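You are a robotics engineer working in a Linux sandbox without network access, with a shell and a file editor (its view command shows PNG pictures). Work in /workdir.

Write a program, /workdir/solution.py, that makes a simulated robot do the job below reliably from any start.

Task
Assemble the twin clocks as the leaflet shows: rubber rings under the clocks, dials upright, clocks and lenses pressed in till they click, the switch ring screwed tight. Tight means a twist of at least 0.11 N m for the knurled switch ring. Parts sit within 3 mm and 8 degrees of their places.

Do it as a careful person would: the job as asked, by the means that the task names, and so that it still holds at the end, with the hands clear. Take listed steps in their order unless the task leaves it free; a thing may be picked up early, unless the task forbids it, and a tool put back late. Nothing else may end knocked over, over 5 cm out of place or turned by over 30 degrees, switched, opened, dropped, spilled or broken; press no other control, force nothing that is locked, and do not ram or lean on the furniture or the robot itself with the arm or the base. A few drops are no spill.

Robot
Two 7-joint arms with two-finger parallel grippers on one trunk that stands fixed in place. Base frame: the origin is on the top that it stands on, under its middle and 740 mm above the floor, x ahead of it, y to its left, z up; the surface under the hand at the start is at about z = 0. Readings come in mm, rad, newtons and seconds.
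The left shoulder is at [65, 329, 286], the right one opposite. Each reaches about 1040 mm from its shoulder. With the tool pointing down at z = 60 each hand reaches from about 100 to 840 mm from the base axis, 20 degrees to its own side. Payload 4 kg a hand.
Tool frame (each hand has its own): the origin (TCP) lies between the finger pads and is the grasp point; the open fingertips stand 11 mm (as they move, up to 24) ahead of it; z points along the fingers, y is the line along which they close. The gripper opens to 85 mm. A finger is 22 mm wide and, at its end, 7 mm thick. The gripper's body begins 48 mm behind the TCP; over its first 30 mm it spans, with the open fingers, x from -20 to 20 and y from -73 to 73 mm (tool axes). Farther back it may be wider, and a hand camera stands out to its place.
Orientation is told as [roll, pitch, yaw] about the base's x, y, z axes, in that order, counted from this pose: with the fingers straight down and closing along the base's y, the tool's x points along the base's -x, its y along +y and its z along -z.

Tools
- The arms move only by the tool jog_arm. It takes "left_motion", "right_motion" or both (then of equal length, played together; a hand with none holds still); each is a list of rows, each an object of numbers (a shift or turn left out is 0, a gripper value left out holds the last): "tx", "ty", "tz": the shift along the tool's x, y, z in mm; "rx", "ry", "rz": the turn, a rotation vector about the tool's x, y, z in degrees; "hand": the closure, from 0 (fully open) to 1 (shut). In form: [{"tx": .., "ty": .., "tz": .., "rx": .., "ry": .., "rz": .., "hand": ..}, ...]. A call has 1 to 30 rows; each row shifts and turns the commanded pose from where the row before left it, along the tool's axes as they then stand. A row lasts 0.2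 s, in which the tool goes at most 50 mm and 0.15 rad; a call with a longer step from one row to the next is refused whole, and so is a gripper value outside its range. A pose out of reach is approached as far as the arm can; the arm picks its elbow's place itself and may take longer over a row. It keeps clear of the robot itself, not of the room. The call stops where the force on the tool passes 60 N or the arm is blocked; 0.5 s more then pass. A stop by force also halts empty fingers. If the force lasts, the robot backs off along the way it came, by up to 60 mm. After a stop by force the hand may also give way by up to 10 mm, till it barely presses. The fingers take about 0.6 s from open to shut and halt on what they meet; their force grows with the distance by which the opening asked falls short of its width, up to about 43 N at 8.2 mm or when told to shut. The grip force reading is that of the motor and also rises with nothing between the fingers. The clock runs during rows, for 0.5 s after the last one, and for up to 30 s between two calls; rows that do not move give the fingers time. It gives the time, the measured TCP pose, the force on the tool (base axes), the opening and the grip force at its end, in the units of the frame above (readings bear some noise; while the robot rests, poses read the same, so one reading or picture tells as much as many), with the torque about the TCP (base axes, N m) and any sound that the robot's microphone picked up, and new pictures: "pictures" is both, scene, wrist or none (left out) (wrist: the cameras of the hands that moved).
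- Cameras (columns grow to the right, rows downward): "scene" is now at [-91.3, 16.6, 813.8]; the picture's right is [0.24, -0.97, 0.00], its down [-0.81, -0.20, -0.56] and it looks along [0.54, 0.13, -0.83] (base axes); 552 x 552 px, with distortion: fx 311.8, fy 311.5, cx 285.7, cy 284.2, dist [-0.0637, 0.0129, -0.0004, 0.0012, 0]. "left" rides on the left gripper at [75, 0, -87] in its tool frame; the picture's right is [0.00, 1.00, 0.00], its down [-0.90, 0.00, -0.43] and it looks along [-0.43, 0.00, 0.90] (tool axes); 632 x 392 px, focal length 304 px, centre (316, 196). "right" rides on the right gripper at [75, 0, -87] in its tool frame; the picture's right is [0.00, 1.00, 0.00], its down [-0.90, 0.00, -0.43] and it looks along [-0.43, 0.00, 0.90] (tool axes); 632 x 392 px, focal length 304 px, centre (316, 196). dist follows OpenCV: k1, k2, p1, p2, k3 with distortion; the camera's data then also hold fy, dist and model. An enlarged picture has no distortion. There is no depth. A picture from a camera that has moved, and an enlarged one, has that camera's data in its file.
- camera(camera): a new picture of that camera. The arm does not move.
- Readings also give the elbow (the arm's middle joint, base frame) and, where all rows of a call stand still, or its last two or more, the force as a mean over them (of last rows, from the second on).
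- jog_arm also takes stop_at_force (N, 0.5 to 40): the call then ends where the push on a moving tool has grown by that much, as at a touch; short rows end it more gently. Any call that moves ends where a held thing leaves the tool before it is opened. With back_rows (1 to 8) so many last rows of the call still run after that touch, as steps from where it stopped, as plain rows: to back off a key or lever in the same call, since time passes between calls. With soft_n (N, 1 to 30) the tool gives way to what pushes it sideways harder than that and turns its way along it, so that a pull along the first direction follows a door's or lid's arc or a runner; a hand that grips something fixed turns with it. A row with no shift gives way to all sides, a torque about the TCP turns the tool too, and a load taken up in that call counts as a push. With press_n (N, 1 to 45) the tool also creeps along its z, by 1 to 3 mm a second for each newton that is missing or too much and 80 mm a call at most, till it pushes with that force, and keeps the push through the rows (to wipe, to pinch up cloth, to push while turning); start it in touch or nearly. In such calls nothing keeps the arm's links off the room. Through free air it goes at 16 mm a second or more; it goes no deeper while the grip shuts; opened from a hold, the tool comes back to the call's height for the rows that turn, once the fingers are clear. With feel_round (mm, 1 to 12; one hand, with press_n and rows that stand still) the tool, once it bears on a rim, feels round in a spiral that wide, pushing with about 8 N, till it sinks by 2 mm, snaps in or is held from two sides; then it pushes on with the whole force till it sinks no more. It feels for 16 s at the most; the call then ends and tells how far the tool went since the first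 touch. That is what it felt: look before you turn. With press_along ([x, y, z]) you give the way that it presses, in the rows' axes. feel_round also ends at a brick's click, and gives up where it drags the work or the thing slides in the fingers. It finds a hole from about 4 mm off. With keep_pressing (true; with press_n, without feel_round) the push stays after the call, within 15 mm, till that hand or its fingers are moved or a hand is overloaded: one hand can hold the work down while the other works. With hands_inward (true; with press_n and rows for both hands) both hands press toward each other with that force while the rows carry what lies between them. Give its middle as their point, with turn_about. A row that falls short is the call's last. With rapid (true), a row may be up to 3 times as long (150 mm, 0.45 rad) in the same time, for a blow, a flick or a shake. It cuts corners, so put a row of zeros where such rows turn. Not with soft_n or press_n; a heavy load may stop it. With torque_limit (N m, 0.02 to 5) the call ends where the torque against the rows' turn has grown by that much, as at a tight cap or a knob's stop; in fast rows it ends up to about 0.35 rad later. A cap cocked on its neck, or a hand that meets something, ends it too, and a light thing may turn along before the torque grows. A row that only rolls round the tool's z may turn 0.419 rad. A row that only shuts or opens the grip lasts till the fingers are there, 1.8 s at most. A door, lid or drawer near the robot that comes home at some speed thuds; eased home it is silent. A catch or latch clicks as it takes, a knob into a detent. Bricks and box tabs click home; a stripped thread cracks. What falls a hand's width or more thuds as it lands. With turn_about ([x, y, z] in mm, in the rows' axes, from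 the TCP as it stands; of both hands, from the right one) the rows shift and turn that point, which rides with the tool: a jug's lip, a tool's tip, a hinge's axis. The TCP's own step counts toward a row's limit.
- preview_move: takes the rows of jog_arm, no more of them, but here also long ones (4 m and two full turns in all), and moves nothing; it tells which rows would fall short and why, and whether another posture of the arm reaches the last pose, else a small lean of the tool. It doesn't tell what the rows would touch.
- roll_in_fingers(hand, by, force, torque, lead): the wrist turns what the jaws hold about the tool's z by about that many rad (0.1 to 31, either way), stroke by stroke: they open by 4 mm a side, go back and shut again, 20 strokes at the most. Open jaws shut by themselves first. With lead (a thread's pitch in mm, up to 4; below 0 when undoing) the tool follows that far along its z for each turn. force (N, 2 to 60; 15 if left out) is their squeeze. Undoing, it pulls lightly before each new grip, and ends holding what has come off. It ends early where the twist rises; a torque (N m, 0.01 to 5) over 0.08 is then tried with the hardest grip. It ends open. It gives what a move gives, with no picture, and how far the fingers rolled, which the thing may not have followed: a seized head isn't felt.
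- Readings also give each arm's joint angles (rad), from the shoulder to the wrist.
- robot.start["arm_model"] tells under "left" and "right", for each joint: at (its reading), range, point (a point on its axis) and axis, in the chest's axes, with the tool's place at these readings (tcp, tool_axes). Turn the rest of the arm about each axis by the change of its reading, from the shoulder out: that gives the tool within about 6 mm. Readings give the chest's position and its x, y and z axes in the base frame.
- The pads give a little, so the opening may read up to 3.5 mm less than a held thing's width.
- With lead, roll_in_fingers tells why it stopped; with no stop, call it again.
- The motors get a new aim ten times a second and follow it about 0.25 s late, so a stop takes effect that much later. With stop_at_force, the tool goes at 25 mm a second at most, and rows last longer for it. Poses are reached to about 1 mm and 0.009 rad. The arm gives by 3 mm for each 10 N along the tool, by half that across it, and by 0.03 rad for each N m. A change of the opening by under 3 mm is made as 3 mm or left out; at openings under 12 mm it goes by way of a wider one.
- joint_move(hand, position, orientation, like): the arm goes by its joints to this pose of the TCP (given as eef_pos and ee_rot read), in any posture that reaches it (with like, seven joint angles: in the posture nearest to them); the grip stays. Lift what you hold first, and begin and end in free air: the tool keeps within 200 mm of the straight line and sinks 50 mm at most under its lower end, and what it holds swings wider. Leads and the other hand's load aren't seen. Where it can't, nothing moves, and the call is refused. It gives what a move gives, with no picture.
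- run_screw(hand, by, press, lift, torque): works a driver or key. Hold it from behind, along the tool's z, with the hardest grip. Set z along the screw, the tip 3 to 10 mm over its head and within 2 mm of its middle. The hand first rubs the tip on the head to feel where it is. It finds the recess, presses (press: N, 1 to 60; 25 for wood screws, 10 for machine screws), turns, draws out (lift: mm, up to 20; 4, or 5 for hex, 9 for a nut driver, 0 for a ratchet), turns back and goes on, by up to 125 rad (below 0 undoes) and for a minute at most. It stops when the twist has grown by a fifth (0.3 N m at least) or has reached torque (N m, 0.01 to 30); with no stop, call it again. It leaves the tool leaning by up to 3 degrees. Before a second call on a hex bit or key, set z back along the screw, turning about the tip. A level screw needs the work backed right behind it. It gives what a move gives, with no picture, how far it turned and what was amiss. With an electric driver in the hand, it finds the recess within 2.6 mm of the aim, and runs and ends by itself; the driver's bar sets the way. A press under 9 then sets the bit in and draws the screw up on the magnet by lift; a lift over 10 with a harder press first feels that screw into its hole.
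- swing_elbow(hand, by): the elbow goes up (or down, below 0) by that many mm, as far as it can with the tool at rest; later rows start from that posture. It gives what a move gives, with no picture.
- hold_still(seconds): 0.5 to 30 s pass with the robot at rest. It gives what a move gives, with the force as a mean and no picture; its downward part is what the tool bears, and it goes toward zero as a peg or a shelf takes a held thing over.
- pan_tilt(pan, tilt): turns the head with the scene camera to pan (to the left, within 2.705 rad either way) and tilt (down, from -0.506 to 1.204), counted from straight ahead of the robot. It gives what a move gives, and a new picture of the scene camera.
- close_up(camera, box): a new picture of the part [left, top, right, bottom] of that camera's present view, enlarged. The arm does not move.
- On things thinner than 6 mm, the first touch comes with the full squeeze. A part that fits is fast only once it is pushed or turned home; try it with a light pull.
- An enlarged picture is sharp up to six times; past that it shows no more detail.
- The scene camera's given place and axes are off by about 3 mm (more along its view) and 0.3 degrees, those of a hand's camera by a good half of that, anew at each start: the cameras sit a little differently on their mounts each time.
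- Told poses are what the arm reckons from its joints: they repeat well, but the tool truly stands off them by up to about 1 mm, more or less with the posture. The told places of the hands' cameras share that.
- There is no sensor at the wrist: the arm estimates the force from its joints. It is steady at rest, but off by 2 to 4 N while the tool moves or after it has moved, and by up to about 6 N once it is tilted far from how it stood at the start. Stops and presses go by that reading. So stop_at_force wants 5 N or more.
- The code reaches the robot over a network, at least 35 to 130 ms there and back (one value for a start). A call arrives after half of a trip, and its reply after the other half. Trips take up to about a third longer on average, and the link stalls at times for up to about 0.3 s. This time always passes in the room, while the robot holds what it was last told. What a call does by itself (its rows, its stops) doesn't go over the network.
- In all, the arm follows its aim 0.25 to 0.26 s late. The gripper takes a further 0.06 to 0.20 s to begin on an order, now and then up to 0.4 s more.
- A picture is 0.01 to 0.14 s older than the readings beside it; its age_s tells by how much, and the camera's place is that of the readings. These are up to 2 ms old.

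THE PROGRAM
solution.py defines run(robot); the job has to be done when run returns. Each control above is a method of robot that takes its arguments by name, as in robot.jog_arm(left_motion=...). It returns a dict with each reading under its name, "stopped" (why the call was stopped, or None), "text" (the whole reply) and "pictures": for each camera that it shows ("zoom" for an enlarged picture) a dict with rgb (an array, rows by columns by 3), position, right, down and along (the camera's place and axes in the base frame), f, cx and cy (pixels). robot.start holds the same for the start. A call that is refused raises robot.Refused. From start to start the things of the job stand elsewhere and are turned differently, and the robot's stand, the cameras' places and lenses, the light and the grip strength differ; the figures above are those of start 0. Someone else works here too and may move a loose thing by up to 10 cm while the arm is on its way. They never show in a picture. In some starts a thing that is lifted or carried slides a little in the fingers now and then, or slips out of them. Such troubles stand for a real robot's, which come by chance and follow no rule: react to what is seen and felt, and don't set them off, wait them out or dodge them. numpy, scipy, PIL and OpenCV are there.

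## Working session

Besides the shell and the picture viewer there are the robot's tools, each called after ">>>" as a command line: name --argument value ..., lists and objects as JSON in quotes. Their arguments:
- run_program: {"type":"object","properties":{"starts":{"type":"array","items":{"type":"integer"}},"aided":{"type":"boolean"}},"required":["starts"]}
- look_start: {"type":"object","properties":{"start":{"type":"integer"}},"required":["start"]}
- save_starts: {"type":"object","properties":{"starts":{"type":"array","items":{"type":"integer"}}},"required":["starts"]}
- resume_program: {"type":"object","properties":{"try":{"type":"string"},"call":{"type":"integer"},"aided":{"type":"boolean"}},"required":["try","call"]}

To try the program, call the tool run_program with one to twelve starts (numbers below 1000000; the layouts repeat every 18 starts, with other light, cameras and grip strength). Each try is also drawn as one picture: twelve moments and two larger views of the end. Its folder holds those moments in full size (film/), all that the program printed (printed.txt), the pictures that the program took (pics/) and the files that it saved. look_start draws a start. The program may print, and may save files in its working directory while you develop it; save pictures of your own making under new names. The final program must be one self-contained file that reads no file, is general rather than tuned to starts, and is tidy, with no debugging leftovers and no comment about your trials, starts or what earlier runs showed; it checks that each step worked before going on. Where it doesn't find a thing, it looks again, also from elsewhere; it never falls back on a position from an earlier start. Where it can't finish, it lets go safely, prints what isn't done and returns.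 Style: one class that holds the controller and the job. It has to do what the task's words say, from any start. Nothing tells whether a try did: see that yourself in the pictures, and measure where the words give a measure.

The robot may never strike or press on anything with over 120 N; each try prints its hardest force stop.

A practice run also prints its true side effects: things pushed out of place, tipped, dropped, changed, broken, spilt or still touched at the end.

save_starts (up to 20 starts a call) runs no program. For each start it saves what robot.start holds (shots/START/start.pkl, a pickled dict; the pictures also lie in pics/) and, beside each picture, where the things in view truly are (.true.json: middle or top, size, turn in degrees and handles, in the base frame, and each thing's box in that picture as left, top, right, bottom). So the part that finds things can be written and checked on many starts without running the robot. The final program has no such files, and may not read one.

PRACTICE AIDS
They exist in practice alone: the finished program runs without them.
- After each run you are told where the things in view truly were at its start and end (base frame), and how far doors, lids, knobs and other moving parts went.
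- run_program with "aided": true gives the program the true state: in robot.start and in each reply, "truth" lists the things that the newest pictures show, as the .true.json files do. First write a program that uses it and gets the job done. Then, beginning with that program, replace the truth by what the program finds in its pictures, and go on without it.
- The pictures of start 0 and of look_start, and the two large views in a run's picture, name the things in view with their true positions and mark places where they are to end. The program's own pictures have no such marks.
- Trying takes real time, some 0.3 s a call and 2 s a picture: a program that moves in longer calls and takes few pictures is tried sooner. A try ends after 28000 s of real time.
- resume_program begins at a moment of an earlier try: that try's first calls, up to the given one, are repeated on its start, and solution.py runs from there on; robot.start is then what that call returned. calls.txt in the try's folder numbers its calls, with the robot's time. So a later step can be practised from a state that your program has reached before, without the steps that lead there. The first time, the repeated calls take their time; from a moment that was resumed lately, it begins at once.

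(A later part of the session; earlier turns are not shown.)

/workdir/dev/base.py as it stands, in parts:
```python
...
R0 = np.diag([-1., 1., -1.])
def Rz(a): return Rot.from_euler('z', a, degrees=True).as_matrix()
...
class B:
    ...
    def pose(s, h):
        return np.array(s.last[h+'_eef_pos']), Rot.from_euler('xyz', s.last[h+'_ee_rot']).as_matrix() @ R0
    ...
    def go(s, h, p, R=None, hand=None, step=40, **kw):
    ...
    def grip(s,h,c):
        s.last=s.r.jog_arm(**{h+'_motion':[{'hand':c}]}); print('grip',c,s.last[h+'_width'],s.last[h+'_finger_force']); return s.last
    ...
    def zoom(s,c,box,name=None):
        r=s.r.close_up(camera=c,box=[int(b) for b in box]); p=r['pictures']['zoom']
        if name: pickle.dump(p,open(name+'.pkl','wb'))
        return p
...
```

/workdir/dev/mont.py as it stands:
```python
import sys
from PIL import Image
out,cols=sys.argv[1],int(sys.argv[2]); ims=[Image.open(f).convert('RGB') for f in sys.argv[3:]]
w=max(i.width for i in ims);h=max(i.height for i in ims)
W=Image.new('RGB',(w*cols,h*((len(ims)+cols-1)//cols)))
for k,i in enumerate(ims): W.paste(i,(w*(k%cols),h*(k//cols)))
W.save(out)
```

>>> run_program --starts '[0]'

```text
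start 0: the program ran to its end; ended at 107 s after 69 calls; force stops 0; side effects: none; picture: runs/005_start0/film.png
truly, at the start (base frame, mm): clock housing middle [319.0, 150.0, 59.0], turned -90.0 degrees; rubber mounting ring middle [411.0, 402.0, 24.0], turned 107.0 degrees; rubber mounting ring middle [361.0, 293.0, 24.0], turned -90.0 degrees; green lamp lens middle [261.0, 340.0, 30.0], turned -90.0 degrees; orange lamp lens middle [326.0, 361.0, 30.0], turned 124.0 degrees; blue lamp lens middle [149.0, 379.0, 12.0], turned -105.0 degrees; black speedometer middle [345.0, -94.0, 42.0], turned -141.0 degrees; white rev counter middle [366.0, 5.0, 42.0], turned -115.0 degrees; knurled switch ring middle [266.0, -30.0, 23.0], turned -90.0 degrees; clocks leaflet middle [580.0, 183.0, 133.0], turned -88.0 degrees; clock parts board middle [321.0, 150.0, 13.0], turned -90.0 degrees; water tub middle [516.0, 650.0, 28.0], turned -90.0 degrees
truly, at the end (base frame, mm): clock housing middle [319.0, 150.0, 59.0], turned -90.0 degrees; rubber mounting ring middle [411.0, 402.0, 24.0], turned 107.0 degrees; rubber mounting ring middle [361.0, 293.0, 24.0], turned -90.0 degrees; green lamp lens middle [261.0, 340.0, 30.0], turned -90.0 degrees; orange lamp lens middle [326.0, 361.0, 30.0], turned 124.0 degrees; blue lamp lens middle [149.0, 379.0, 12.0], turned -105.0 degrees; black speedometer middle [345.0, -94.0, 42.0], turned -141.0 degrees; white rev counter middle [366.0, 5.0, 42.0], turned -115.0 degrees; knurled switch ring middle [266.0, -30.0, 23.0], turned -90.0 degrees; yellow duster middle [359.0, -393.0, 22.0], its own corners [[418.0, -370.0, 5.0], [465.0, -434.0, 17.0], [309.0, -335.0, 43.0], [354.0, -303.0, 1.0]], 20%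 lying open; clock parts board middle [321.0, 150.0, 13.0], turned -90.0 degrees; clocks leaflet middle [580.0, 183.0, 133.0], turned -88.0 degrees; water tub middle [516.0, 650.0, 28.0], turned -90.0 degrees
0.17 -0.11] F [-0.7, 0.5, -1.2] w 0.0 q [2.8, -0.593, 1.674, 2.354, 0.791, 0.894, 1.475]
TOUCH [250.3, 149.8, 118.9] [-0.8, 0.6, -1.6] [-0.6, 0.4, -0.2] stopped in row 19 (left hand): the force on the tool changed by as much as was asked; the commanded pose now lies on the row's line, as far along as the tool got 0.0 89.9
left go [250. 150. 135.] -> [250.4 150.  134.8] err deg [-0.   -0.11 -0.11] F [1.2, -0.6, 0.2] w 0.0 q [2.8, -0.593, 1.67, 2.361, 0.799, 0.892, 1.463]
left go [368. 240. 135.] -> [367.7 240.9 135.2] err deg [-0.    0.4   0.29] F [-1.8, 0.5, -0.8] w 0.0 q [2.44, -0.778, 1.684, 2.187, 0.908, 1.077, 1.873]
TOUCH [367.5, 240.0, 118.0] [-1.6, -0.1, -0.7] [-1.2, -0.3, 1.5] stopped in row 20 (left hand): the force on the tool changed by as much as was asked; the commanded pose now lies on the row's line, as far along as the tool got 0.0 97.7
left go [368. 240. 135.] -> [367.8 240.6 135.3] err deg [-0.29  0.   -0.11] F [-1.5, 1.3, 0.6] w 0.0 q [2.433, -0.782, 1.674, 2.192, 0.916, 1.073, 1.873]
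left go [368. 221. 135.] -> [367.9 220.9 134.4] err deg [0. 0. 0.] F [-1.6, 1.3, 0.2] w 0.0 q [2.512, -0.778, 1.7, 2.175, 0.916, 1.072, 1.824]
TOUCH [368.2, 220.5, 117.7] [-1.6, 1.6, 0.2] [-1.4, -1.0, 0.3] stopped in row 20 (left hand): the force on the tool changed by as much as was asked; the commanded pose now lies on the row's line, as far along as the tool got 0.0 104.9
left go [368. 221. 135.] -> [368.  221.4 135.1] err deg [-0.17 -0.23  0.11] F [-1.2, -0.8, -0.7] w 0.0 q [2.503, -0.78, 1.689, 2.178, 0.92, 1.072, 1.819]
left go [330. 330. 200.] -> [329.9 329.4 199.9] err deg [-0.29 -0.11 -0.11] F [-0.8, -0.7, -0.9] w 0.0 q [1.955, -0.768, 1.29, 2.217, 0.768, 1.285, 2.114]
clock: 107.1
left_eef_pos: [329.9, 329.4, 199.9]
left_ee_rot: [-0.005, -0.002, -0.002]
left_contact_force: [-0.8, -0.7, -0.9]
left_moment: [0.35, -0.21, -0.03]
left_width: 0.0
left_finger_force: 34.3
left_joint angles: [1.955, -0.768, 1.29, 2.217, 0.768, 1.285, 2.114]
left_elbow: [177.1, 593.0, 592.9]
right_eef_pos: [248.8, -199.7, 34.7]
right_ee_rot: [0.0, 0.005, 0.0]
right_contact_force: [-0.8, 0.2, 0.1]
right_moment: [-0.18, -0.08, 0.16]
right_width: 0.0
right_finger_force: 32.2
right_joint angles: [-0.237, 1.244, -1.532, 2.52, 1.403, 1.281, 0.89]
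right_elbow: [443.1, -433.9, 427.0]
left joints allow a turn about the tool's z of: [1.571, -6.109]
chest position: [0.2, -0.1, 285.6]
chest axes: [[1.0, 0.0001, 0.0], [-0.0001, 1.0, 0.0], [0.0, 0.0, 1.0]]
head pan, tilt: [0.237, 0.983]
```

```bash
cd /workdir; grep -E "grip|TOUCH" $(ls -d runs/* | tail -1)/printed.txt
```

```text
grip 0.1 76.4 0.0
grip 0.2 68.5 0.1
grip 0.3 59.2 0.0
grip 0.4 51.2 0.0
grip 0.5 42.4 0.1
grip 0.6 34.4 0.1
grip 0.7 25.2 0.1
grip 0.75 21.1 0.1
grip 0.8 17.2 0.0
grip 0.85 12.5 0.1
grip 0.9 8.4 0.1
grip 1 0.0 34.5
grip 0.8 16.8 0.0
grip 0.6 34.0 0.1
grip 0 85.3 0.0
grip 0 85.3 0.0
TOUCH [250.7, -198.9, 10.9] [0.0, 1.4, 0.4] [-0.8, 0.9, 1.3] stopped in row 27 (right hand): the force on the tool changed by as much as was asked; the commanded pose now lies on the row's line, as far along as the tool got 85.3 34.1
grip 0.2 68.0 0.1
TOUCH [250.0, -200.1, 16.7] [0.3, 0.0, -0.8] [0.5, 1.3, 0.5] stopped in row 20 (right hand): the force on the tool changed by as much as was asked; the commanded pose now lies on the row's line, as far along as the tool got 68.0 43.3
grip 0.4 51.2 0.1
TOUCH [250.9, -200.3, 20.8] [0.0, 0.2, 0.3] [0.2, 0.6, 0.2] stopped in row 17 (right hand): the force on the tool changed by as much as was asked; the commanded pose now lies on the row's line, as far along as the tool got 51.2 50.9
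grip 0.6 34.0 0.0
TOUCH [250.3, -199.6, 23.2] [-0.3, 0.3, -0.5] [0.0, 0.5, 0.7] stopped in row 15 (right hand): the force on the tool changed by as much as was asked; the commanded pose now lies on the row's line, as far along as the tool got 34.0 58.0
grip 0.8 17.2 0.0
TOUCH [250.9, -199.9, 24.4] [-0.7, 0.0, -0.1] [-0.5, 0.3, 0.4] stopped in row 14 (right hand): the force on the tool changed by as much as was asked; the commanded pose now lies on the row's line, as far along as the tool got 17.2 65.0
grip 1 0.0 32.1
TOUCH [250.9, -199.5, 24.1] [-0.9, 0.1, 0.8] [-0.6, -0.1, 1.1] stopped in row 15 (right hand): the force on the tool changed by as much as was asked; the commanded pose now lies on the row's line, as far along as the tool got 0.0 72.2
grip 1 0.0 34.8
TOUCH [296.4, 168.0, 102.0] [-1.8, -0.1, -1.0] [-0.4, 1.1, 0.8] stopped in row 16 (left hand): the force on the tool changed by as much as was asked; the commanded pose now lies on the row's line, as far along as the tool got 0.0 81.9
TOUCH [250.3, 149.8, 118.9] [-0.8, 0.6, -1.6] [-0.6, 0.4, -0.2] stopped in row 19 (left hand): the force on the tool changed by as much as was asked; the commanded pose now lies on the row's line, as far along as the tool got 0.0 89.9
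TOUCH [367.5, 240.0, 118.0] [-1.6, -0.1, -0.7] [-1.2, -0.3, 1.5] stopped in row 20 (left hand): the force on the tool changed by as much as was asked; the commanded pose now lies on the row's line, as far along as the tool got 0.0 97.7
TOUCH [368.2, 220.5, 117.7] [-1.6, 1.6, 0.2] [-1.4, -1.0, 0.3] stopped in row 20 (left hand): the force on the tool changed by as much as was asked; the commanded pose now lies on the row's line, as far along as the tool got 0.0 104.9
```

```bash
cd /workdir; cat >> dev/base.py <<'EOF'
def tip(w): return float(np.interp(w,[0,17,34,51,68,85.3],[24.1,24.4,23.2,20.8,16.7,10.9]))
def clo(w): return float(np.clip(1-w/85.3,0,1))
def extra(r):
    skip=('clock','left_','right_','chest','head','left j','right j','truth')
    return ' | '.join(l for l in r['text'].split('\n') if not l.startswith(skip))
def rep(b,h,tag):
    r=b.last; print(tag,'t',r['clock'],r[h+'_eef_pos'],r[h+'_ee_rot'],'F',r[h+'_contact_force'],'M',r[h+'_moment'],'w',r[h+'_width'],r[h+'_finger_force'],'::',extra(r))
def truth(b,name):
    r=b.r.camera(camera='scene')
    T=[t for t in r['truth'] if name in t['name']]
    print('TRUTH',[(t['name'],t['centre'],t['yaw'],t['tilt']) for t in T]); return T
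def fine(b,h,p,R):
    b.go(h,p,R)
    for i in range(2):
        q,Rq=b.pose(h)
        if np.linalg.norm(q-p)<0.35: break
        b.go(h,p,R)
EOF
cat > dev/e4.py <<'EOF'
def run(robot):
    b=B(robot); T={t['name']:t for t in robot.start['truth']}
    H=np.array(T['clock housing']['centre'])*[1,1,0]
    b.go('right',[350,-250,300],R0)
    h='left'
    for name,dy,off,mode in [('green lamp lens',36,0,'feel'),('orange lamp lens',0,2,'feel'),('blue lamp lens',-36,0,'press')]:
        c=np.array(T[name]['centre']); foot=c[2]-12
        R=Rz(30)@R0
        b.go(h,[c[0],c[1],170],R,hand=clo(34))
        fine(b,h,np.array([c[0],c[1],foot+11+24.4]),R)
        b.grip(h,1); rep(b,h,'grasp')
        b.go(h,[c[0],c[1],140],R); rep(b,h,'lift')
        b.zoom(h,(236,230,396,360))
        p=H+[-17.2+off,dy,78+3+11+24.4]
        b.go(h,[p[0],p[1],140],R); fine(b,h,p,R)
        b.zoom(h,(236,230,396,360))
        if mode=='feel': b.last=robot.jog_arm(left_motion=[{}]*5,press_n=25,feel_round=4)
        else: b.last=robot.jog_arm(left_motion=[{}]*10,press_n=25)
        rep(b,h,'press')
        b.zoom(h,(236,230,396,360))
        b.grip(h,clo(28)); rep(b,h,'open')
        b.go(h,[p[0],p[1],170],R)
    truth(b,'lens')
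    b.go(h,[300,330,250],R0)
    h='right'
    c=np.array(T['knurled switch ring']['centre']); R=Rz(-45)@R0
    b.go(h,[c[0],c[1],170],R,hand=clo(48))
    fine(b,h,np.array([c[0],c[1],18+2+23.4]),R)
    b.grip(h,1); rep(b,h,'grasp')
    b.go(h,[c[0],c[1],150],R); rep(b,h,'lift')
    b.zoom(h,(216,230,416,380))
    p=H+[-68.2,0,95+3+2+23.4]
    b.go(h,[p[0],p[1],150],R); fine(b,h,p,R)
    b.zoom(h,(216,230,416,380))
    b.last=robot.jog_arm(right_motion=[{}]*5,press_n=8,feel_round=3); rep(b,h,'press')
    b.zoom(h,(216,230,416,380))
    for i in range(3):
        b.last=robot.roll_in_fingers(hand=h,by=8,force=30,torque=0.2,lead=1.5); rep(b,h,'roll')
        b.zoom(h,(216,230,416,380))
        if 'twist' in extra(b.last): break
    b.go(h,[p[0],p[1],170]); truth(b,'ring')
EOF
cat dev/base.py dev/e4.py > solution.py
```

```text
(no output)
```

>>> run_program --starts '[16]' --aided true

```text
start 16: the program ran to its end; ended at 185 s after 72 calls; force stops 0; side effects: none; picture: runs/006_start16/film.png
truly, at the start (base frame, mm): clock housing middle [319.0, 50.0, 59.0], turned -90.0 degrees; rubber mounting ring middle [422.0, 280.0, 24.0], turned 111.0 degrees; rubber mounting ring middle [361.0, 193.0, 24.0], turned -90.0 degrees; green lamp lens middle [261.0, 240.0, 30.0], turned -90.0 degrees; orange lamp lens middle [261.0, 195.0, 30.0], turned -90.0 degrees; blue lamp lens middle [200.0, 250.0, 12.0], turned -90.0 degrees; black speedometer middle [366.0, -175.0, 42.0], turned -70.0 degrees; white rev counter middle [366.0, -95.0, 42.0], turned -115.0 degrees; knurled switch ring middle [266.0, -130.0, 23.0], turned -90.0 degrees; clocks leaflet middle [586.0, 97.0, 133.0], turned -89.0 degrees; clock parts board middle [321.0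, 50.0, 13.0], turned -90.0 degrees; water tub middle [516.0, 550.0, 28.0], turned -90.0 degrees
truly, at the end (base frame, mm): clock housing middle [319.0, 50.0, 59.0], turned -90.0 degrees; rubber mounting ring middle [422.0, 280.0, 24.0], turned 111.0 degrees; rubber mounting ring middle [361.0, 193.0, 24.0], turned -90.0 degrees; green lamp lens middle [303.0, 86.0, 79.0], turned -90.0 degrees; orange lamp lens middle [303.0, 50.0, 79.0], turned -88.0 degrees; blue lamp lens middle [200.0, 250.0, 12.0], turned -90.0 degrees; black speedometer middle [366.0, -175.0, 42.0], turned -70.0 degrees; white rev counter middle [366.0, -95.0, 42.0], turned -115.0 degrees; knurled switch ring middle [252.0, 50.0, 91.0], turned -90.0 degrees; clock parts board middle [321.0, 50.0, 13.0], turned -90.0 degrees; clocks leaflet middle [586.0, 97.0, 133.0], turned -89.0 degrees; water tub middle [516.0, 550.0, 28.0], turned -90.0 degrees
t go [ 266.  -130.    43.4] -> [ 266.1 -129.4   43.3] err deg [ 0.   -0.16  0.08] F [1.7, 0.3, 0.0] w 48.1 q [0.696, 0.503, -0.094, 2.363, 0.173, 0.279, 1.41]
right go [ 266.  -130.    43.4] -> [ 266.2 -130.7   43.8] err deg [ 0.   -0.16  0.08] F [1.0, 0.5, 0.2] w 48.1 q [0.693, 0.503, -0.096, 2.365, 0.175, 0.278, 1.414]
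grip 1 30.9 41.9
grasp t 68.4 [266.2, -130.6, 43.7] [0.002, -0.002, -0.784] F [1.0, 0.8, 0.0] M [-0.12, -0.03, 0.15] w 30.9 41.9 :: 
right go [ 266. -130.  150.] -> [ 265.1 -129.8  150.7] err deg [0.08 0.08 0.02] F [1.4, 0.6, -0.4] w 30.9 q [0.569, 0.208, -0.227, 2.231, 0.068, 0.71, 1.513]
lift t 69.7 [265.1, -129.8, 150.7] [0.0, 0.002, -0.785] F [1.4, 0.6, -0.4] M [0.19, 0.19, -0.01] w 30.9 41.8 :: 
right go [250.8  50.  150. ] -> [251.7  50.  148.7] err deg [0.08 0.08 0.14] F [1.2, 0.6, -0.9] w 30.9 q [0.939, 0.475, -0.225, 1.813, 0.131, 0.867, 1.133]
right go [250.8  50.  123.4] -> [250.9  49.4 124.2] err deg [ 0.    0.16 -0.44] F [1.2, 0.4, -0.4] w 30.9 q [0.946, 0.515, -0.218, 1.845, 0.147, 0.798, 1.112]
right go [250.8  50.  123.4] -> [251.3  50.5 122.8] err deg [-0.04 -0.36  0.08] F [0.9, 1.2, 0.4] w 30.9 q [0.955, 0.517, -0.215, 1.847, 0.155, 0.792, 1.107]
right go [250.8  50.  123.4] -> [250.8  50.  122.6] err deg [-0.08  0.24  0.14] F [0.2, 1.1, 0.2] w 30.9 q [0.946, 0.52, -0.22, 1.843, 0.148, 0.798, 1.115]
press t 85.2 [251.9, 49.8, 113.8] [0.005, 0.019, -0.782] F [1.1, 0.2, 0.6] M [0.05, 0.12, 0.03] w 30.9 41.6 :: the right tool went since the first touch: [0.3, -0.5, -1.0] | stopped in row 5 (right hand): it sank and bears again, or is held from two sides; the commanded pose is now the measured one
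roll t 120.7 [251.3, 49.4, 112.6] [-0.03, -0.005, -2.501] F [0.7, 0.6, -0.4] M [0.08, 0.04, 0.22] w 46.0 0.0 :: fingers rolled: 7.994 | strokes: 4
roll t 156.2 [252.1, 49.5, 111.6] [0.0, -0.033, 2.069] F [1.1, -0.2, -0.3] M [0.3, -0.11, 0.09] w 46.8 0.0 :: fingers rolled: 7.994 | strokes: 4
roll t 183.5 [251.0, 49.8, 111.4] [-0.035, -0.003, -2.897] F [1.9, -0.2, -0.6] M [0.03, -0.07, 0.16] w 46.0 0.0 :: fingers rolled: 2.566 | strokes: 3 | stopped: the twist at the wrist rose to the torque asked for
right go [250.8  50.  170. ] -> [251.4  48.5 170.4] err deg [ 0.19  0.4  -0.  ] F [0.6, -0.1, -0.5] w 46.0 q [1.056, 0.412, -0.026, 1.817, -0.03, 0.89, -0.817]
TRUTH [('rubber mounting ring', [422.0, 280.0, 24.0], 111.0, 0), ('rubber mounting ring', [361.0, 193.0, 24.0], -90.0, 0), ('knurled switch ring', [252.0, 50.0, 91.0], -90.0, 0)]
```

```bash
cd /workdir; R=$(ls -d runs/* | tail -1); grep -vE "^(left|right) go|^grip" $R/printed.txt; python3 dev/mont.py v/a.png 5 $R/pics/*zoom.png; python3 -c "
from PIL import Image
i=Image.open('v/a.png'); i.resize((i.width//2,i.height//2)).save('v/a.png')"
```

```text
grasp t 10.0 [262.3, 239.6, 54.8] [0.003, 0.0, 0.517] F [1.9, -0.1, 2.3] M [-0.15, 0.09, -0.1] w 17.6 41.8 :: 
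lift t 11.4 [260.1, 240.1, 139.1] [0.0, -0.002, 0.525] F [-0.7, 0.4, 0.1] M [-0.08, -0.25, -0.16] w 17.6 42.0 :: 
press t 21.6 [303.4, 85.7, 103.6] [-0.016, 0.005, 0.523] F [-1.0, -0.5, 4.0] M [0.02, -0.32, 0.08] w 17.2 42.0 :: the left tool went since the first touch: [0.9, 0.3, -10.7] | heard: snap | stopped in row 5 (left hand): it sank and bears again, or is held from two sides; the commanded pose is now the measured one
open t 22.9 [303.4, 85.7, 103.5] [-0.014, 0.005, 0.523] F [-0.2, 0.2, 2.2] M [-0.07, -0.12, 0.03] w 27.9 0.0 :: 
grasp t 29.4 [261.1, 194.9, 54.3] [0.002, -0.002, 0.523] F [1.4, 0.4, 1.8] M [0.05, -0.13, -0.1] w 17.6 41.5 :: 
lift t 30.7 [259.9, 196.7, 138.7] [-0.004, 0.0, 0.531] F [-0.6, -0.8, 1.4] M [0.02, -0.28, -0.08] w 17.6 42.5 :: 
press t 37.8 [303.0, 49.2, 102.9] [0.014, -0.002, 0.52] F [-1.7, -0.2, 3.3] M [0.05, -0.25, 0.08] w 17.6 42.2 :: the left tool went since the first touch: [-0.2, -0.3, -9.7] | heard: snap | stopped in row 5 (left hand): it sank and bears again, or is held from two sides; the commanded pose is now the measured one
open t 39.0 [303.0, 49.3, 102.8] [0.012, -0.001, 0.52] F [-1.1, 0.5, 2.1] M [-0.07, -0.23, 0.12] w 27.5 0.0 :: 
grasp t 47.0 [200.9, 249.5, 146.0] [0.003, 0.002, 0.527] F [-1.2, 0.2, 1.0] M [-0.06, -0.29, -0.03] w 0.0 33.3 :: 
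lift t 47.8 [201.3, 249.7, 144.7] [0.007, 0.0, 0.527] F [0.6, -0.8, 1.2] M [0.12, -0.11, -0.01] w 0.0 33.8 :: left hand out of reach, approached as far as the arm can: row 1 (row 1: joint 4 at its end (1 is at the shoulder); short by 5.0 mm and 0.0 rad)
press t 55.9 [301.6, 14.5, 101.6] [-0.002, -0.004, 0.522] F [-1.7, 6.5, 25.9] M [-0.15, 0.12, 0.11] w 0.0 32.1 :: 
open t 57.7 [301.6, 14.7, 101.6] [0.0, 0.0, 0.52] F [-0.1, 0.8, 1.5] M [-0.26, -0.22, -0.01] w 27.9 0.1 :: 
TRUTH [('green lamp lens', [303.0, 86.0, 79.0], -90.0, 0), ('orange lamp lens', [303.0, 50.0, 79.0], -88.0, 0), ('blue lamp lens', [200.0, 250.0, 12.0], -90.0, 0)]
grasp t 68.4 [266.2, -130.6, 43.7] [0.002, -0.002, -0.784] F [1.0, 0.8, 0.0] M [-0.12, -0.03, 0.15] w 30.9 41.9 :: 
lift t 69.7 [265.1, -129.8, 150.7] [0.0, 0.002, -0.785] F [1.4, 0.6, -0.4] M [0.19, 0.19, -0.01] w 30.9 41.8 :: 
press t 85.2 [251.9, 49.8, 113.8] [0.005, 0.019, -0.782] F [1.1, 0.2, 0.6] M [0.05, 0.12, 0.03] w 30.9 41.6 :: the right tool went since the first touch: [0.3, -0.5, -1.0] | stopped in row 5 (right hand): it sank and bears again, or is held from two sides; the commanded pose is now the measured one
roll t 120.7 [251.3, 49.4, 112.6] [-0.03, -0.005, -2.501] F [0.7, 0.6, -0.4] M [0.08, 0.04, 0.22] w 46.0 0.0 :: fingers rolled: 7.994 | strokes: 4
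roll t 156.2 [252.1, 49.5, 111.6] [0.0, -0.033, 2.069] F [1.1, -0.2, -0.3] M [0.3, -0.11, 0.09] w 46.8 0.0 :: fingers rolled: 7.994 | strokes: 4
roll t 183.5 [251.0, 49.8, 111.4] [-0.035, -0.003, -2.897] F [1.9, -0.2, -0.6] M [0.03, -0.07, 0.16] w 46.0 0.0 :: fingers rolled: 2.566 | strokes: 3 | stopped: the twist at the wrist rose to the torque asked for
TRUTH [('rubber mounting ring', [422.0, 280.0, 24.0], 111.0, 0), ('rubber mounting ring', [361.0, 193.0, 24.0], -90.0, 0), ('knurled switch ring', [252.0, 50.0, 91.0], -90.0, 0)]
```

View /workdir/v/a.png

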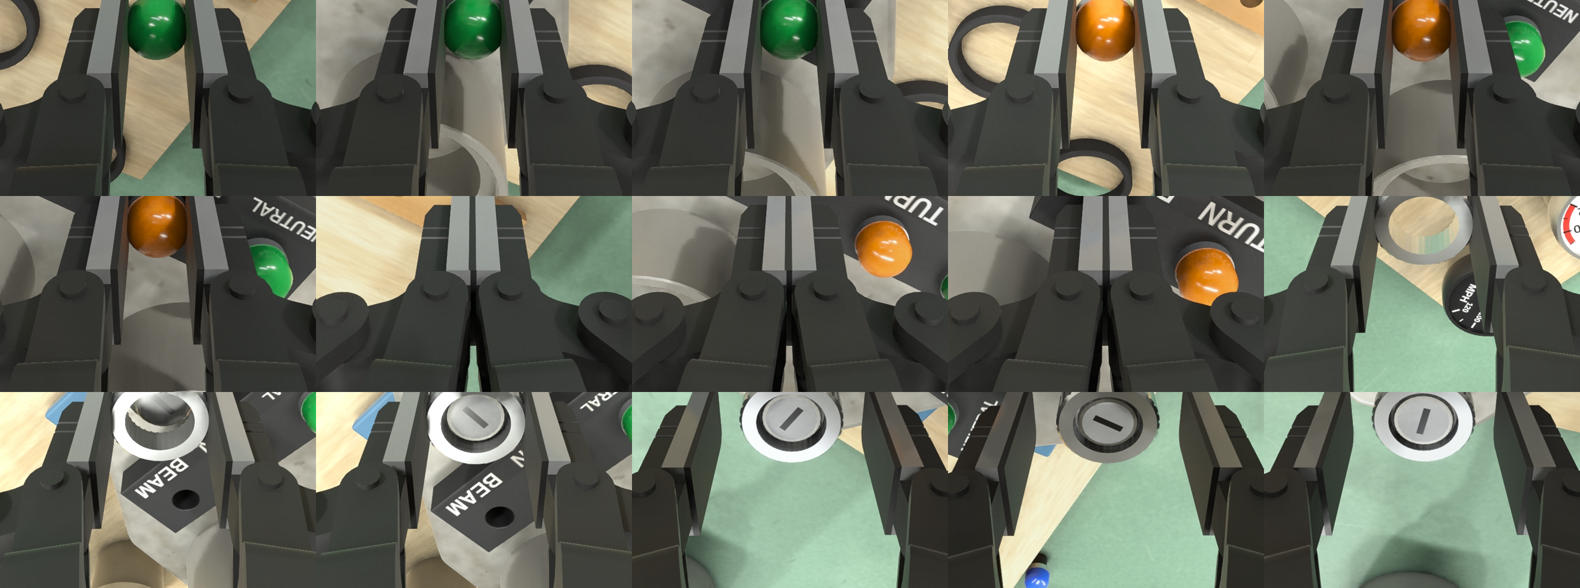

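```bash
cd /workdir; cat > dev/e5.py <<'EOF'
def run(robot):
    b=B(robot); H=np.array([319,50,0.])
    b.go('right',[300,-150,250],Rz(-100)@R0)
    b.go('right',[330,-250,250],Rz(-45)@R0)
    h='left'
    # outside grip
    c=np.array([361,193,18.]); R=Rz(90)@R0
    b.go(h,[c[0],c[1],170],R,hand=clo(75))
    fine(b,h,c+[0,0,6+tip(57)],R)
    for w in (62,58,54,50,46):
        b.last=robot.jog_arm(left_motion=[{'hand':clo(w)},{},{}]); rep(b,h,f'w{w}')
        b.zoom(h,(196,170,436,320))
    b.grip(h,clo(62)); b.grip(h,clo(55)); rep(b,h,'grasp')
    b.go(h,[c[0],c[1],150],R); rep(b,h,'lift')
    b.zoom(h,(196,170,436,320))
    p=H+[50,50,100+3+6+tip(57)]
    b.go(h,[p[0],p[1],150],R); fine(b,h,p,R)
    b.zoom(h,(196,170,436,320))
    b.last=robot.jog_arm(left_motion=[{}]*5,press_n=8,feel_round=3); rep(b,h,'press')
    b.zoom(h,(196,170,436,320))
    b.grip(h,clo(72)); rep(b,h,'open')
    b.zoom(h,(196,170,436,320))
    b.go(h,[p[0],p[1],170],R)
    # wall pinch
    c=np.array([422,280,18.]); R=Rz(0)@R0; o=np.array([0,27.,0])
    b.go(h,c+o+[0,0,150],R,hand=clo(24))
    fine(b,h,c+o+[0,0,6+tip(5)],R)
    b.last=robot.jog_arm(left_motion=[{'hand':1},{},{}]); rep(b,h,'pinch')
    b.zoom(h,(156,170,396,320))
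    b.go(h,c+o+[0,0,140],R); rep(b,h,'lift')
    b.zoom(h,(156,170,396,320))
    p=H+[50,-50,100+3+6+tip(5)]+o
    b.go(h,[p[0],p[1],158],R); fine(b,h,p,R)
    b.zoom(h,(156,170,396,320))
    b.last=robot.jog_arm(left_motion=[{}]*5,press_n=8,feel_round=3); rep(b,h,'press')
    b.zoom(h,(156,170,396,320))
    b.grip(h,clo(16)); rep(b,h,'open')
    b.zoom(h,(156,170,396,320))
    b.go(h,[p[0],p[1],170],R)
    b.go(h,[330,330,250],R)
    truth(b,'ring')
    h='right'
    for c,yaw,dy in [([366,-175,66],-70,50),([366,-95,66],-115,-50)]:
        c=np.array(c,float); R=Rz(-90+(yaw+90))@R0; R2=Rz(-90)@R0
        b.go(h,[c[0],c[1],200],R,hand=clo(76))
        fine(b,h,c+[0,0,-12+tip(56)],R)
        b.grip(h,1); rep(b,h,'grasp')
        b.go(h,[c[0],c[1],190],R); rep(b,h,'lift')
        b.zoom(h,(196,200,436,350))
        p=H+[50,dy,105+3+48-12+tip(56)]
        b.go(h,[p[0],p[1],190],R2); fine(b,h,p,R2)
        b.zoom(h,(196,200,436,350))
        b.last=robot.jog_arm(right_motion=[{}]*5,press_n=30,feel_round=4); rep(b,h,'press')
        b.zoom(h,(196,200,436,350))
        b.grip(h,clo(70)); rep(b,h,'open')
        b.go(h,[p[0],p[1],200],R2)
    b.go(h,[330,-250,250],R)
    b.zoom('scene',(230,230,350,350))
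EOF
cat dev/base.py dev/e5.py > solution.py
```

```text
(no output)
```

>>> resume_program --try "006_start16" --call 72 --aided true

```text
start 16: the program ran to its end; ended at 334 s after 84 calls; force stops 0; side effects: none; picture: runs/007_start16/film.png
truly, at the start (base frame, mm): clock housing middle [319.0, 50.0, 59.0], turned -90.0 degrees; rubber mounting ring middle [422.0, 280.0, 24.0], turned 111.0 degrees; rubber mounting ring middle [361.0, 193.0, 24.0], turned -90.0 degrees; green lamp lens middle [261.0, 240.0, 30.0], turned -90.0 degrees; orange lamp lens middle [261.0, 195.0, 30.0], turned -90.0 degrees; blue lamp lens middle [200.0, 250.0, 12.0], turned -90.0 degrees; black speedometer middle [366.0, -175.0, 42.0], turned -70.0 degrees; white rev counter middle [366.0, -95.0, 42.0], turned -115.0 degrees; knurled switch ring middle [266.0, -130.0, 23.0], turned -90.0 degrees; clocks leaflet middle [586.0, 97.0, 133.0], turned -89.0 degrees; clock parts board middle [321.0, 50.0, 13.0], turned -90.0 degrees; water tub middle [516.0, 550.0, 28.0], turned -90.0 degrees
truly, at the end (base frame, mm): clock housing middle [318.0, 50.0, 59.0], turned -90.0 degrees; rubber mounting ring middle [368.0, 1.0, 100.0], turned 111.0 degrees; rubber mounting ring middle [362.0, 194.0, 24.0], turned -90.0 degrees; green lamp lens middle [302.0, 86.0, 79.0], turned -89.0 degrees; orange lamp lens middle [302.0, 50.0, 79.0], turned -88.0 degrees; blue lamp lens middle [200.0, 250.0, 12.0], turned -90.0 degrees; black speedometer middle [368.0, 100.0, 96.0], turned -89.0 degrees; white rev counter middle [368.0, 1.0, 96.0], turned -89.0 degrees; knurled switch ring middle [251.0, 50.0, 91.0], turned -89.0 degrees; yellow duster middle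 [359.0, -493.0, 22.0], its own corners [[418.0, -470.0, 5.0], [465.0, -534.0, 17.0], [309.0, -435.0, 43.0], [354.0, -403.0, 1.0]], 20% lying open; clock parts board middle [321.0, 50.0, 13.0], turned -90.0 degrees; water tub middle [516.0, 550.0, 28.0], turned -90.0 degrees; clocks leaflet middle [586.0, 97.0, 133.0], turned -89.0 degrees
.5, 0.7, 1.2] M [0.0, 0.2, 0.01] w 69.9 0.0 :: 
right go [369. 100. 200.] -> [369.   97.3 195.3] err deg [-0.4   0.   -0.07] F [1.3, 1.4, 0.9] w 69.9 q [0.925, 0.611, -0.033, 1.374, 0.026, 1.164, 0.606]
right go [366. -95. 200.] -> [365.9 -96.5 200. ] err deg [ 0.21 -0.23 -0.11] F [1.8, -1.1, 0.6] w 76.0 q [0.7, 0.298, 0.068, 1.876, -0.026, 0.963, 0.511]
right go [366.  -95.   73.6] -> [365.6 -95.   73.2] err deg [-0.36  0.17  0.01] F [0.3, 0.7, -0.2] w 76.0 q [0.707, 0.539, 0.07, 2.028, -0.059, 0.583, 0.538]
right go [366.  -95.   73.6] -> [366.3 -94.7  73.4] err deg [0.18 0.11 0.01] F [0.6, -0.2, -0.1] w 76.0 q [0.693, 0.538, 0.063, 2.032, -0.066, 0.576, 0.548]
right go [366.  -95.   73.6] -> [366.2 -94.7  74.7] err deg [0.18 0.11 0.01] F [0.4, -0.1, -0.5] w 76.0 q [0.695, 0.534, 0.063, 2.032, -0.065, 0.578, 0.548]
grip 1 56.1 41.6
grasp t 303.1 [365.9, -94.9, 74.7] [0.0, -0.003, -2.007] F [1.4, -0.6, 0.5] M [0.3, 0.24, -0.02] w 56.1 41.6 :: 
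right go [366. -95. 190.] -> [365.8 -95.2 189.2] err deg [ 0.14 -0.25  0.29] F [0.7, 0.6, -2.3] w 56.1 q [0.707, 0.316, 0.068, 1.892, -0.026, 0.93, 0.513]
lift t 304.3 [365.8, -95.2, 189.2] [0.003, 0.004, -2.002] F [0.7, 0.6, -2.3] M [0.04, 0.09, -0.17] w 56.1 41.7 :: 
right go [369.   0. 190.] -> [368.5   0.5 190.2] err deg [ 0.11  0.11 -0.3 ] F [0.6, 0.0, -1.0] w 56.1 q [0.796, 0.454, -0.028, 1.667, 0.012, 1.021, 0.738]
right go [369.    0.  163.6] -> [369.2  -0.7 163.2] err deg [-0.17 -0.11  0.22] F [0.7, 0.4, -1.1] w 56.1 q [0.796, 0.49, -0.03, 1.709, 0.021, 0.944, 0.74]
right go [369.    0.  163.6] -> [369.1   0.5 164.2] err deg [-0.17 -0.17  0.22] F [1.4, 0.3, -0.6] w 56.1 q [0.798, 0.489, -0.03, 1.705, 0.023, 0.946, 0.737]
right go [369.    0.  163.6] -> [369.3  -1.  163.4] err deg [ 0.29  0.4  -0.3 ] F [1.3, 0.6, -1.0] w 56.1 q [0.785, 0.49, -0.033, 1.709, 0.009, 0.944, 0.745]
press t 328.3 [368.7, 2.4, 128.8] [-0.003, -0.023, -1.559] F [-5.0, -12.2, 9.9] M [-0.29, -0.11, 0.1] w 56.1 42.1 :: the right tool went since the first touch: [-0.1, 1.8, -0.1]
grip 0.17936694021101995 69.9 0.0
open t 330.8 [368.4, 1.8, 129.3] [-0.003, -0.021, -1.559] F [-0.2, 1.3, -0.2] M [-0.02, -0.21, 0.17] w 69.9 0.0 :: 
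right go [369.   0. 200.] -> [370.1   6.3 196.8] err deg [ 0.8  -0.11  0.22] F [0.7, -0.2, -0.1] w 69.9 q [0.77, 0.452, -0.072, 1.649, 0.026, 1.03, 0.728]
right go [ 330. -250.  250.] -> [ 329.  -250.4  250.1] err deg [-0.1   0.05 -0.11] F [1.2, 0.1, 0.8] w 69.9 q [0.408, 0.003, 0.124, 2.054, 0.002, 1.086, 0.848]
```

```bash
cd /workdir; R=$(ls -d runs/* | tail -1); grep -vE "^(left|right) go|^grip" $R/printed.txt; python3 dev/mont.py v/a.png 5 $R/pics/*zoom.png; python3 -c "
from PIL import Image
i=Image.open('v/a.png'); i.resize((i.width//2,i.height//2)).save('v/a.png')"
```

```text
w62 t 197.7 [360.9, 192.9, 43.7] [-0.002, -0.002, 1.574] F [0.5, 1.3, 1.8] M [-0.1, -0.03, -0.05] w 62.4 0.1 :: 
w58 t 199.2 [360.8, 192.9, 43.6] [-0.002, -0.002, 1.574] F [0.8, 1.4, 1.7] M [-0.11, 0.03, -0.05] w 58.8 1.0 :: 
w54 t 200.9 [360.8, 192.9, 43.6] [-0.002, -0.002, 1.574] F [0.1, 1.4, 1.8] M [-0.1, -0.1, -0.07] w 54.8 0.4 :: 
w50 t 202.5 [360.7, 192.9, 43.6] [-0.002, -0.002, 1.574] F [-0.1, 1.2, 1.5] M [-0.16, -0.1, -0.07] w 51.2 0.7 :: 
w46 t 204.3 [360.7, 193.0, 43.6] [-0.002, -0.002, 1.574] F [-0.1, 1.1, 1.3] M [-0.17, -0.1, -0.05] w 46.4 1.0 :: 
grasp t 206.6 [360.7, 192.9, 43.6] [-0.002, 0.0, 1.574] F [0.0, 1.3, 2.2] M [-0.16, -0.14, -0.03] w 55.2 1.4 :: 
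lift t 207.8 [360.7, 192.7, 150.4] [0.0, 0.0, 1.565] F [-0.5, 0.3, 0.2] M [0.01, -0.15, -0.16] w 55.2 0.1 :: 
press t 230.0 [374.2, 99.1, 113.8] [0.005, 0.003, 1.571] F [0.2, 4.2, 10.4] M [-0.18, 0.04, 0.05] w 55.6 1.7 :: the left tool went since the first touch: [4.8, -0.4, -6.1]
open t 231.6 [374.3, 99.3, 114.3] [0.01, 0.003, 1.569] F [-0.1, 0.2, 2.6] M [0.09, -0.07, 0.08] w 72.5 0.2 :: 
pinch t 240.9 [422.2, 307.3, 48.9] [-0.005, 0.0, 0.0] F [0.3, 1.1, 1.0] M [-0.1, 0.02, 0.01] w 6.7 41.6 :: 
lift t 242.3 [421.9, 307.1, 158.2] [0.003, 0.003, 0.0] F [-0.2, 0.5, 0.4] M [0.0, -0.2, -0.01] w 6.7 42.4 :: 
press t 254.5 [367.0, 26.8, 125.1] [-0.005, -0.023, 0.002] F [-0.4, 0.3, 1.9] M [-0.16, -0.31, 0.03] w 6.7 41.8 :: the left tool went since the first touch: [-1.5, 0.4, 0.2] | stopped in row 5 (left hand): it sank and bears again, or is held from two sides; the commanded pose is now the measured one
open t 255.7 [366.9, 26.9, 125.0] [-0.007, -0.023, 0.002] F [-0.9, 0.7, 1.1] M [-0.16, -0.31, 0.02] w 16.0 0.0 :: 
TRUTH [('rubber mounting ring', [368.0, 1.0, 100.0], 111.0, 0), ('rubber mounting ring', [362.0, 193.0, 24.0], -90.0, 0), ('knurled switch ring', [251.0, 50.0, 91.0], -89.0, 0)]
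grasp t 265.9 [365.4, -175.1, 74.0] [0.0, 0.0, -1.222] F [1.5, 0.6, -0.1] M [-0.08, 0.08, 0.04] w 56.1 41.7 :: 
lift t 267.2 [366.2, -175.3, 190.2] [0.0, 0.002, -1.222] F [0.6, -0.1, -2.5] M [0.13, 0.2, 0.07] w 56.1 41.6 :: 
press t 293.4 [368.1, 99.9, 128.3] [0.005, 0.012, -1.555] F [-1.4, 3.0, 8.2] M [0.04, 0.36, 0.11] w 56.1 41.4 :: the right tool went since the first touch: [-0.3, -0.7, 0.0]
open t 295.4 [368.3, 100.1, 128.4] [0.003, 0.012, -1.555] F [1.5, 0.7, 1.2] M [0.0, 0.2, 0.01] w 69.9 0.0 :: 
grasp t 303.1 [365.9, -94.9, 74.7] [0.0, -0.003, -2.007] F [1.4, -0.6, 0.5] M [0.3, 0.24, -0.02] w 56.1 41.6 :: 
lift t 304.3 [365.8, -95.2, 189.2] [0.003, 0.004, -2.002] F [0.7, 0.6, -2.3] M [0.04, 0.09, -0.17] w 56.1 41.7 :: 
press t 328.3 [368.7, 2.4, 128.8] [-0.003, -0.023, -1.559] F [-5.0, -12.2, 9.9] M [-0.29, -0.11, 0.1] w 56.1 42.1 :: the right tool went since the first touch: [-0.1, 1.8, -0.1]
open t 330.8 [368.4, 1.8, 129.3] [-0.003, -0.021, -1.559] F [-0.2, 1.3, -0.2] M [-0.02, -0.21, 0.17] w 69.9 0.0 :: 
```

View /workdir/v/a.png

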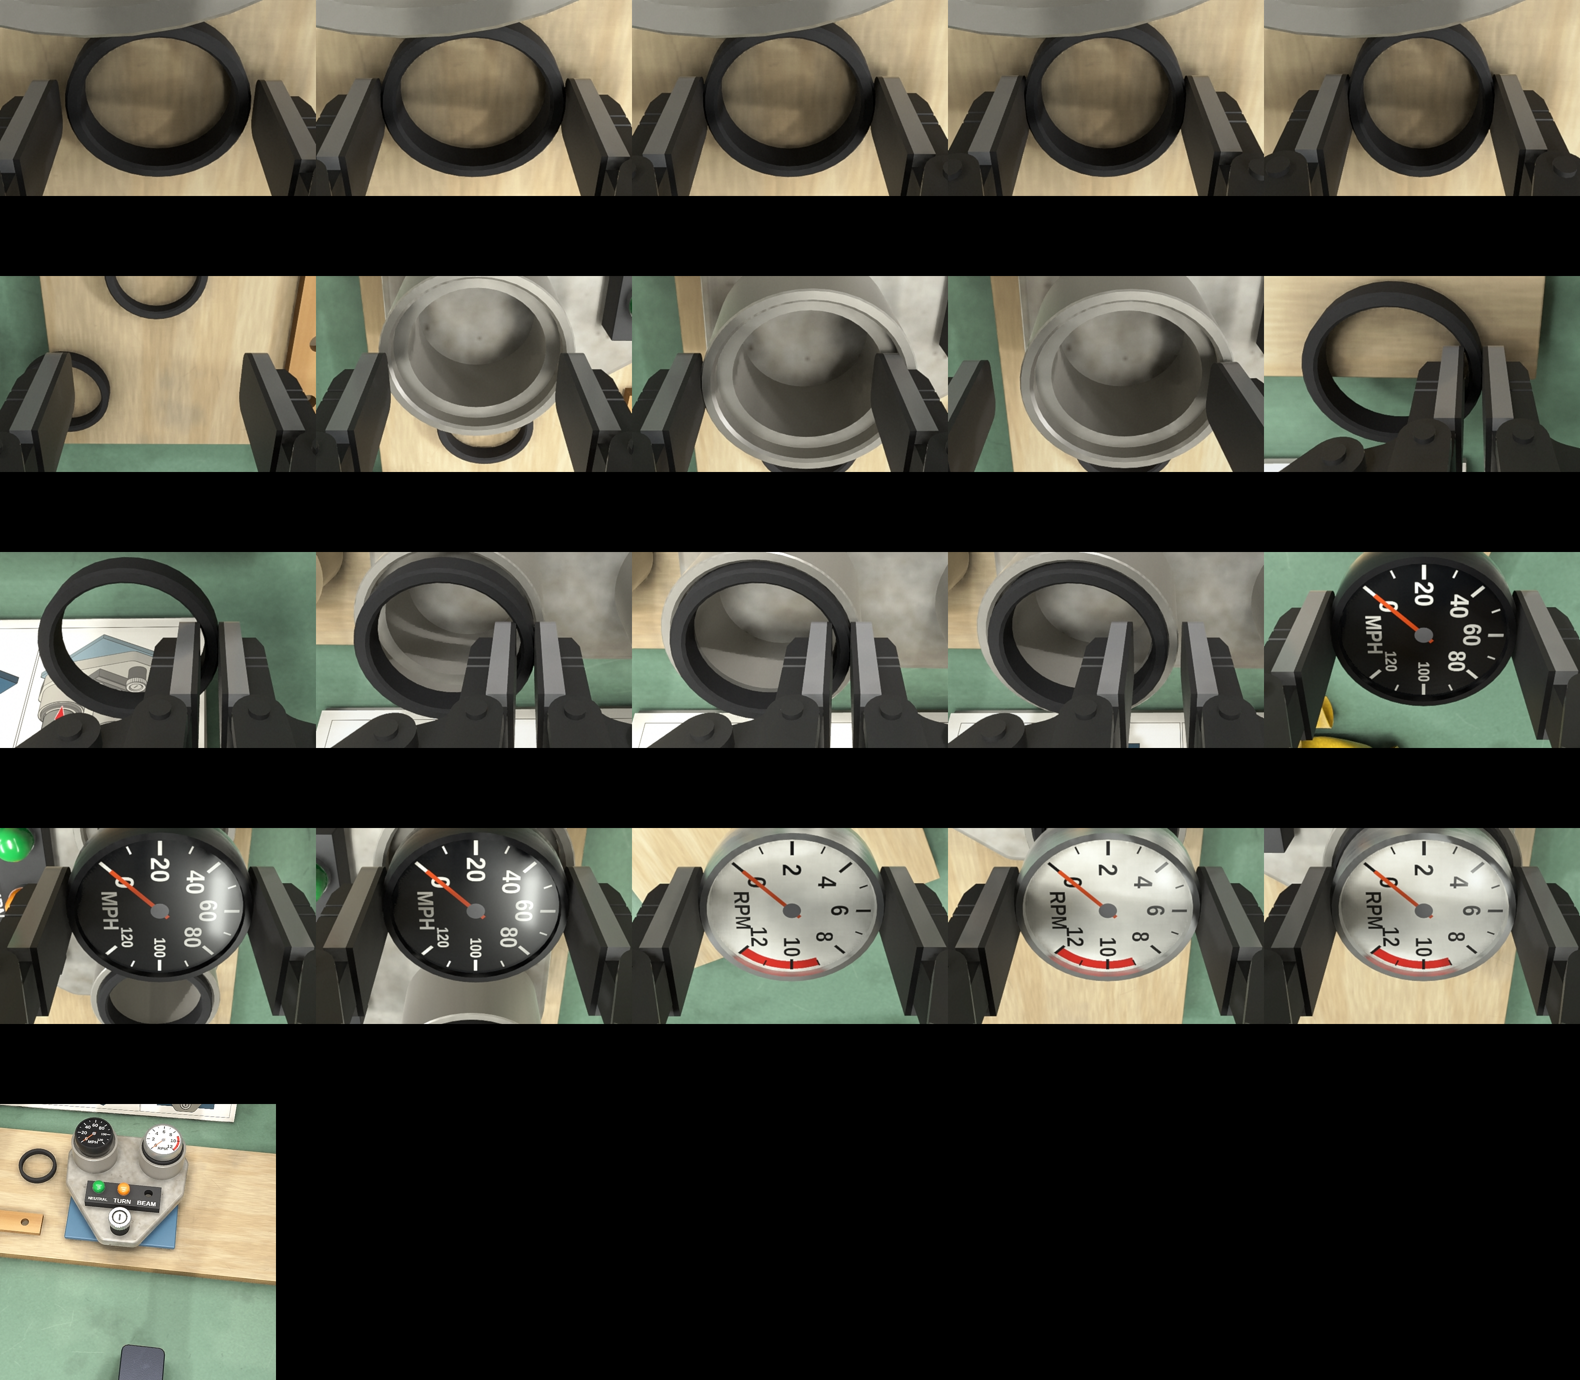

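```bash
cd /workdir; tail -12 runs/007_start16/calls.txt; cat > dev/e6.py <<'EOF'
def run(robot):
    b=B(robot); h='right'; rep(b,h,'start')
    for i in range(3):
        b.last=robot.jog_arm(right_motion=[{'tz':5}]*2,stop_at_force=8); rep(b,h,'down')
        if b.last['stopped']: break
    for n in (12,20,28,36):
        b.last=robot.jog_arm(right_motion=[{}]*10,press_n=n); rep(b,h,f'press {n}')
    truth(b,'rev')
    b.last=robot.jog_arm(right_motion=[{'tz':-1}]*4,stop_at_force=6); rep(b,h,'pull')
    b.grip(h,clo(70)); rep(b,h,'open')
    p,R=b.pose(h)
    b.go(h,[p[0],p[1],200])
    b.go(h,[330,-250,250])
    b.zoom('scene',(240,235,330,325))
EOF
cat dev/base.py dev/e6.py > solution.py
```

```text
145 304.5 s close_up
146 306.1 s jog_arm
147 306.9 s jog_arm
148 307.8 s jog_arm
149 308.7 s jog_arm
150 308.8 s close_up
151 328.3 s jog_arm
152 328.5 s close_up
153 330.8 s jog_arm
154 331.8 s jog_arm
155 334.0 s jog_arm
156 334.2 s close_up
```

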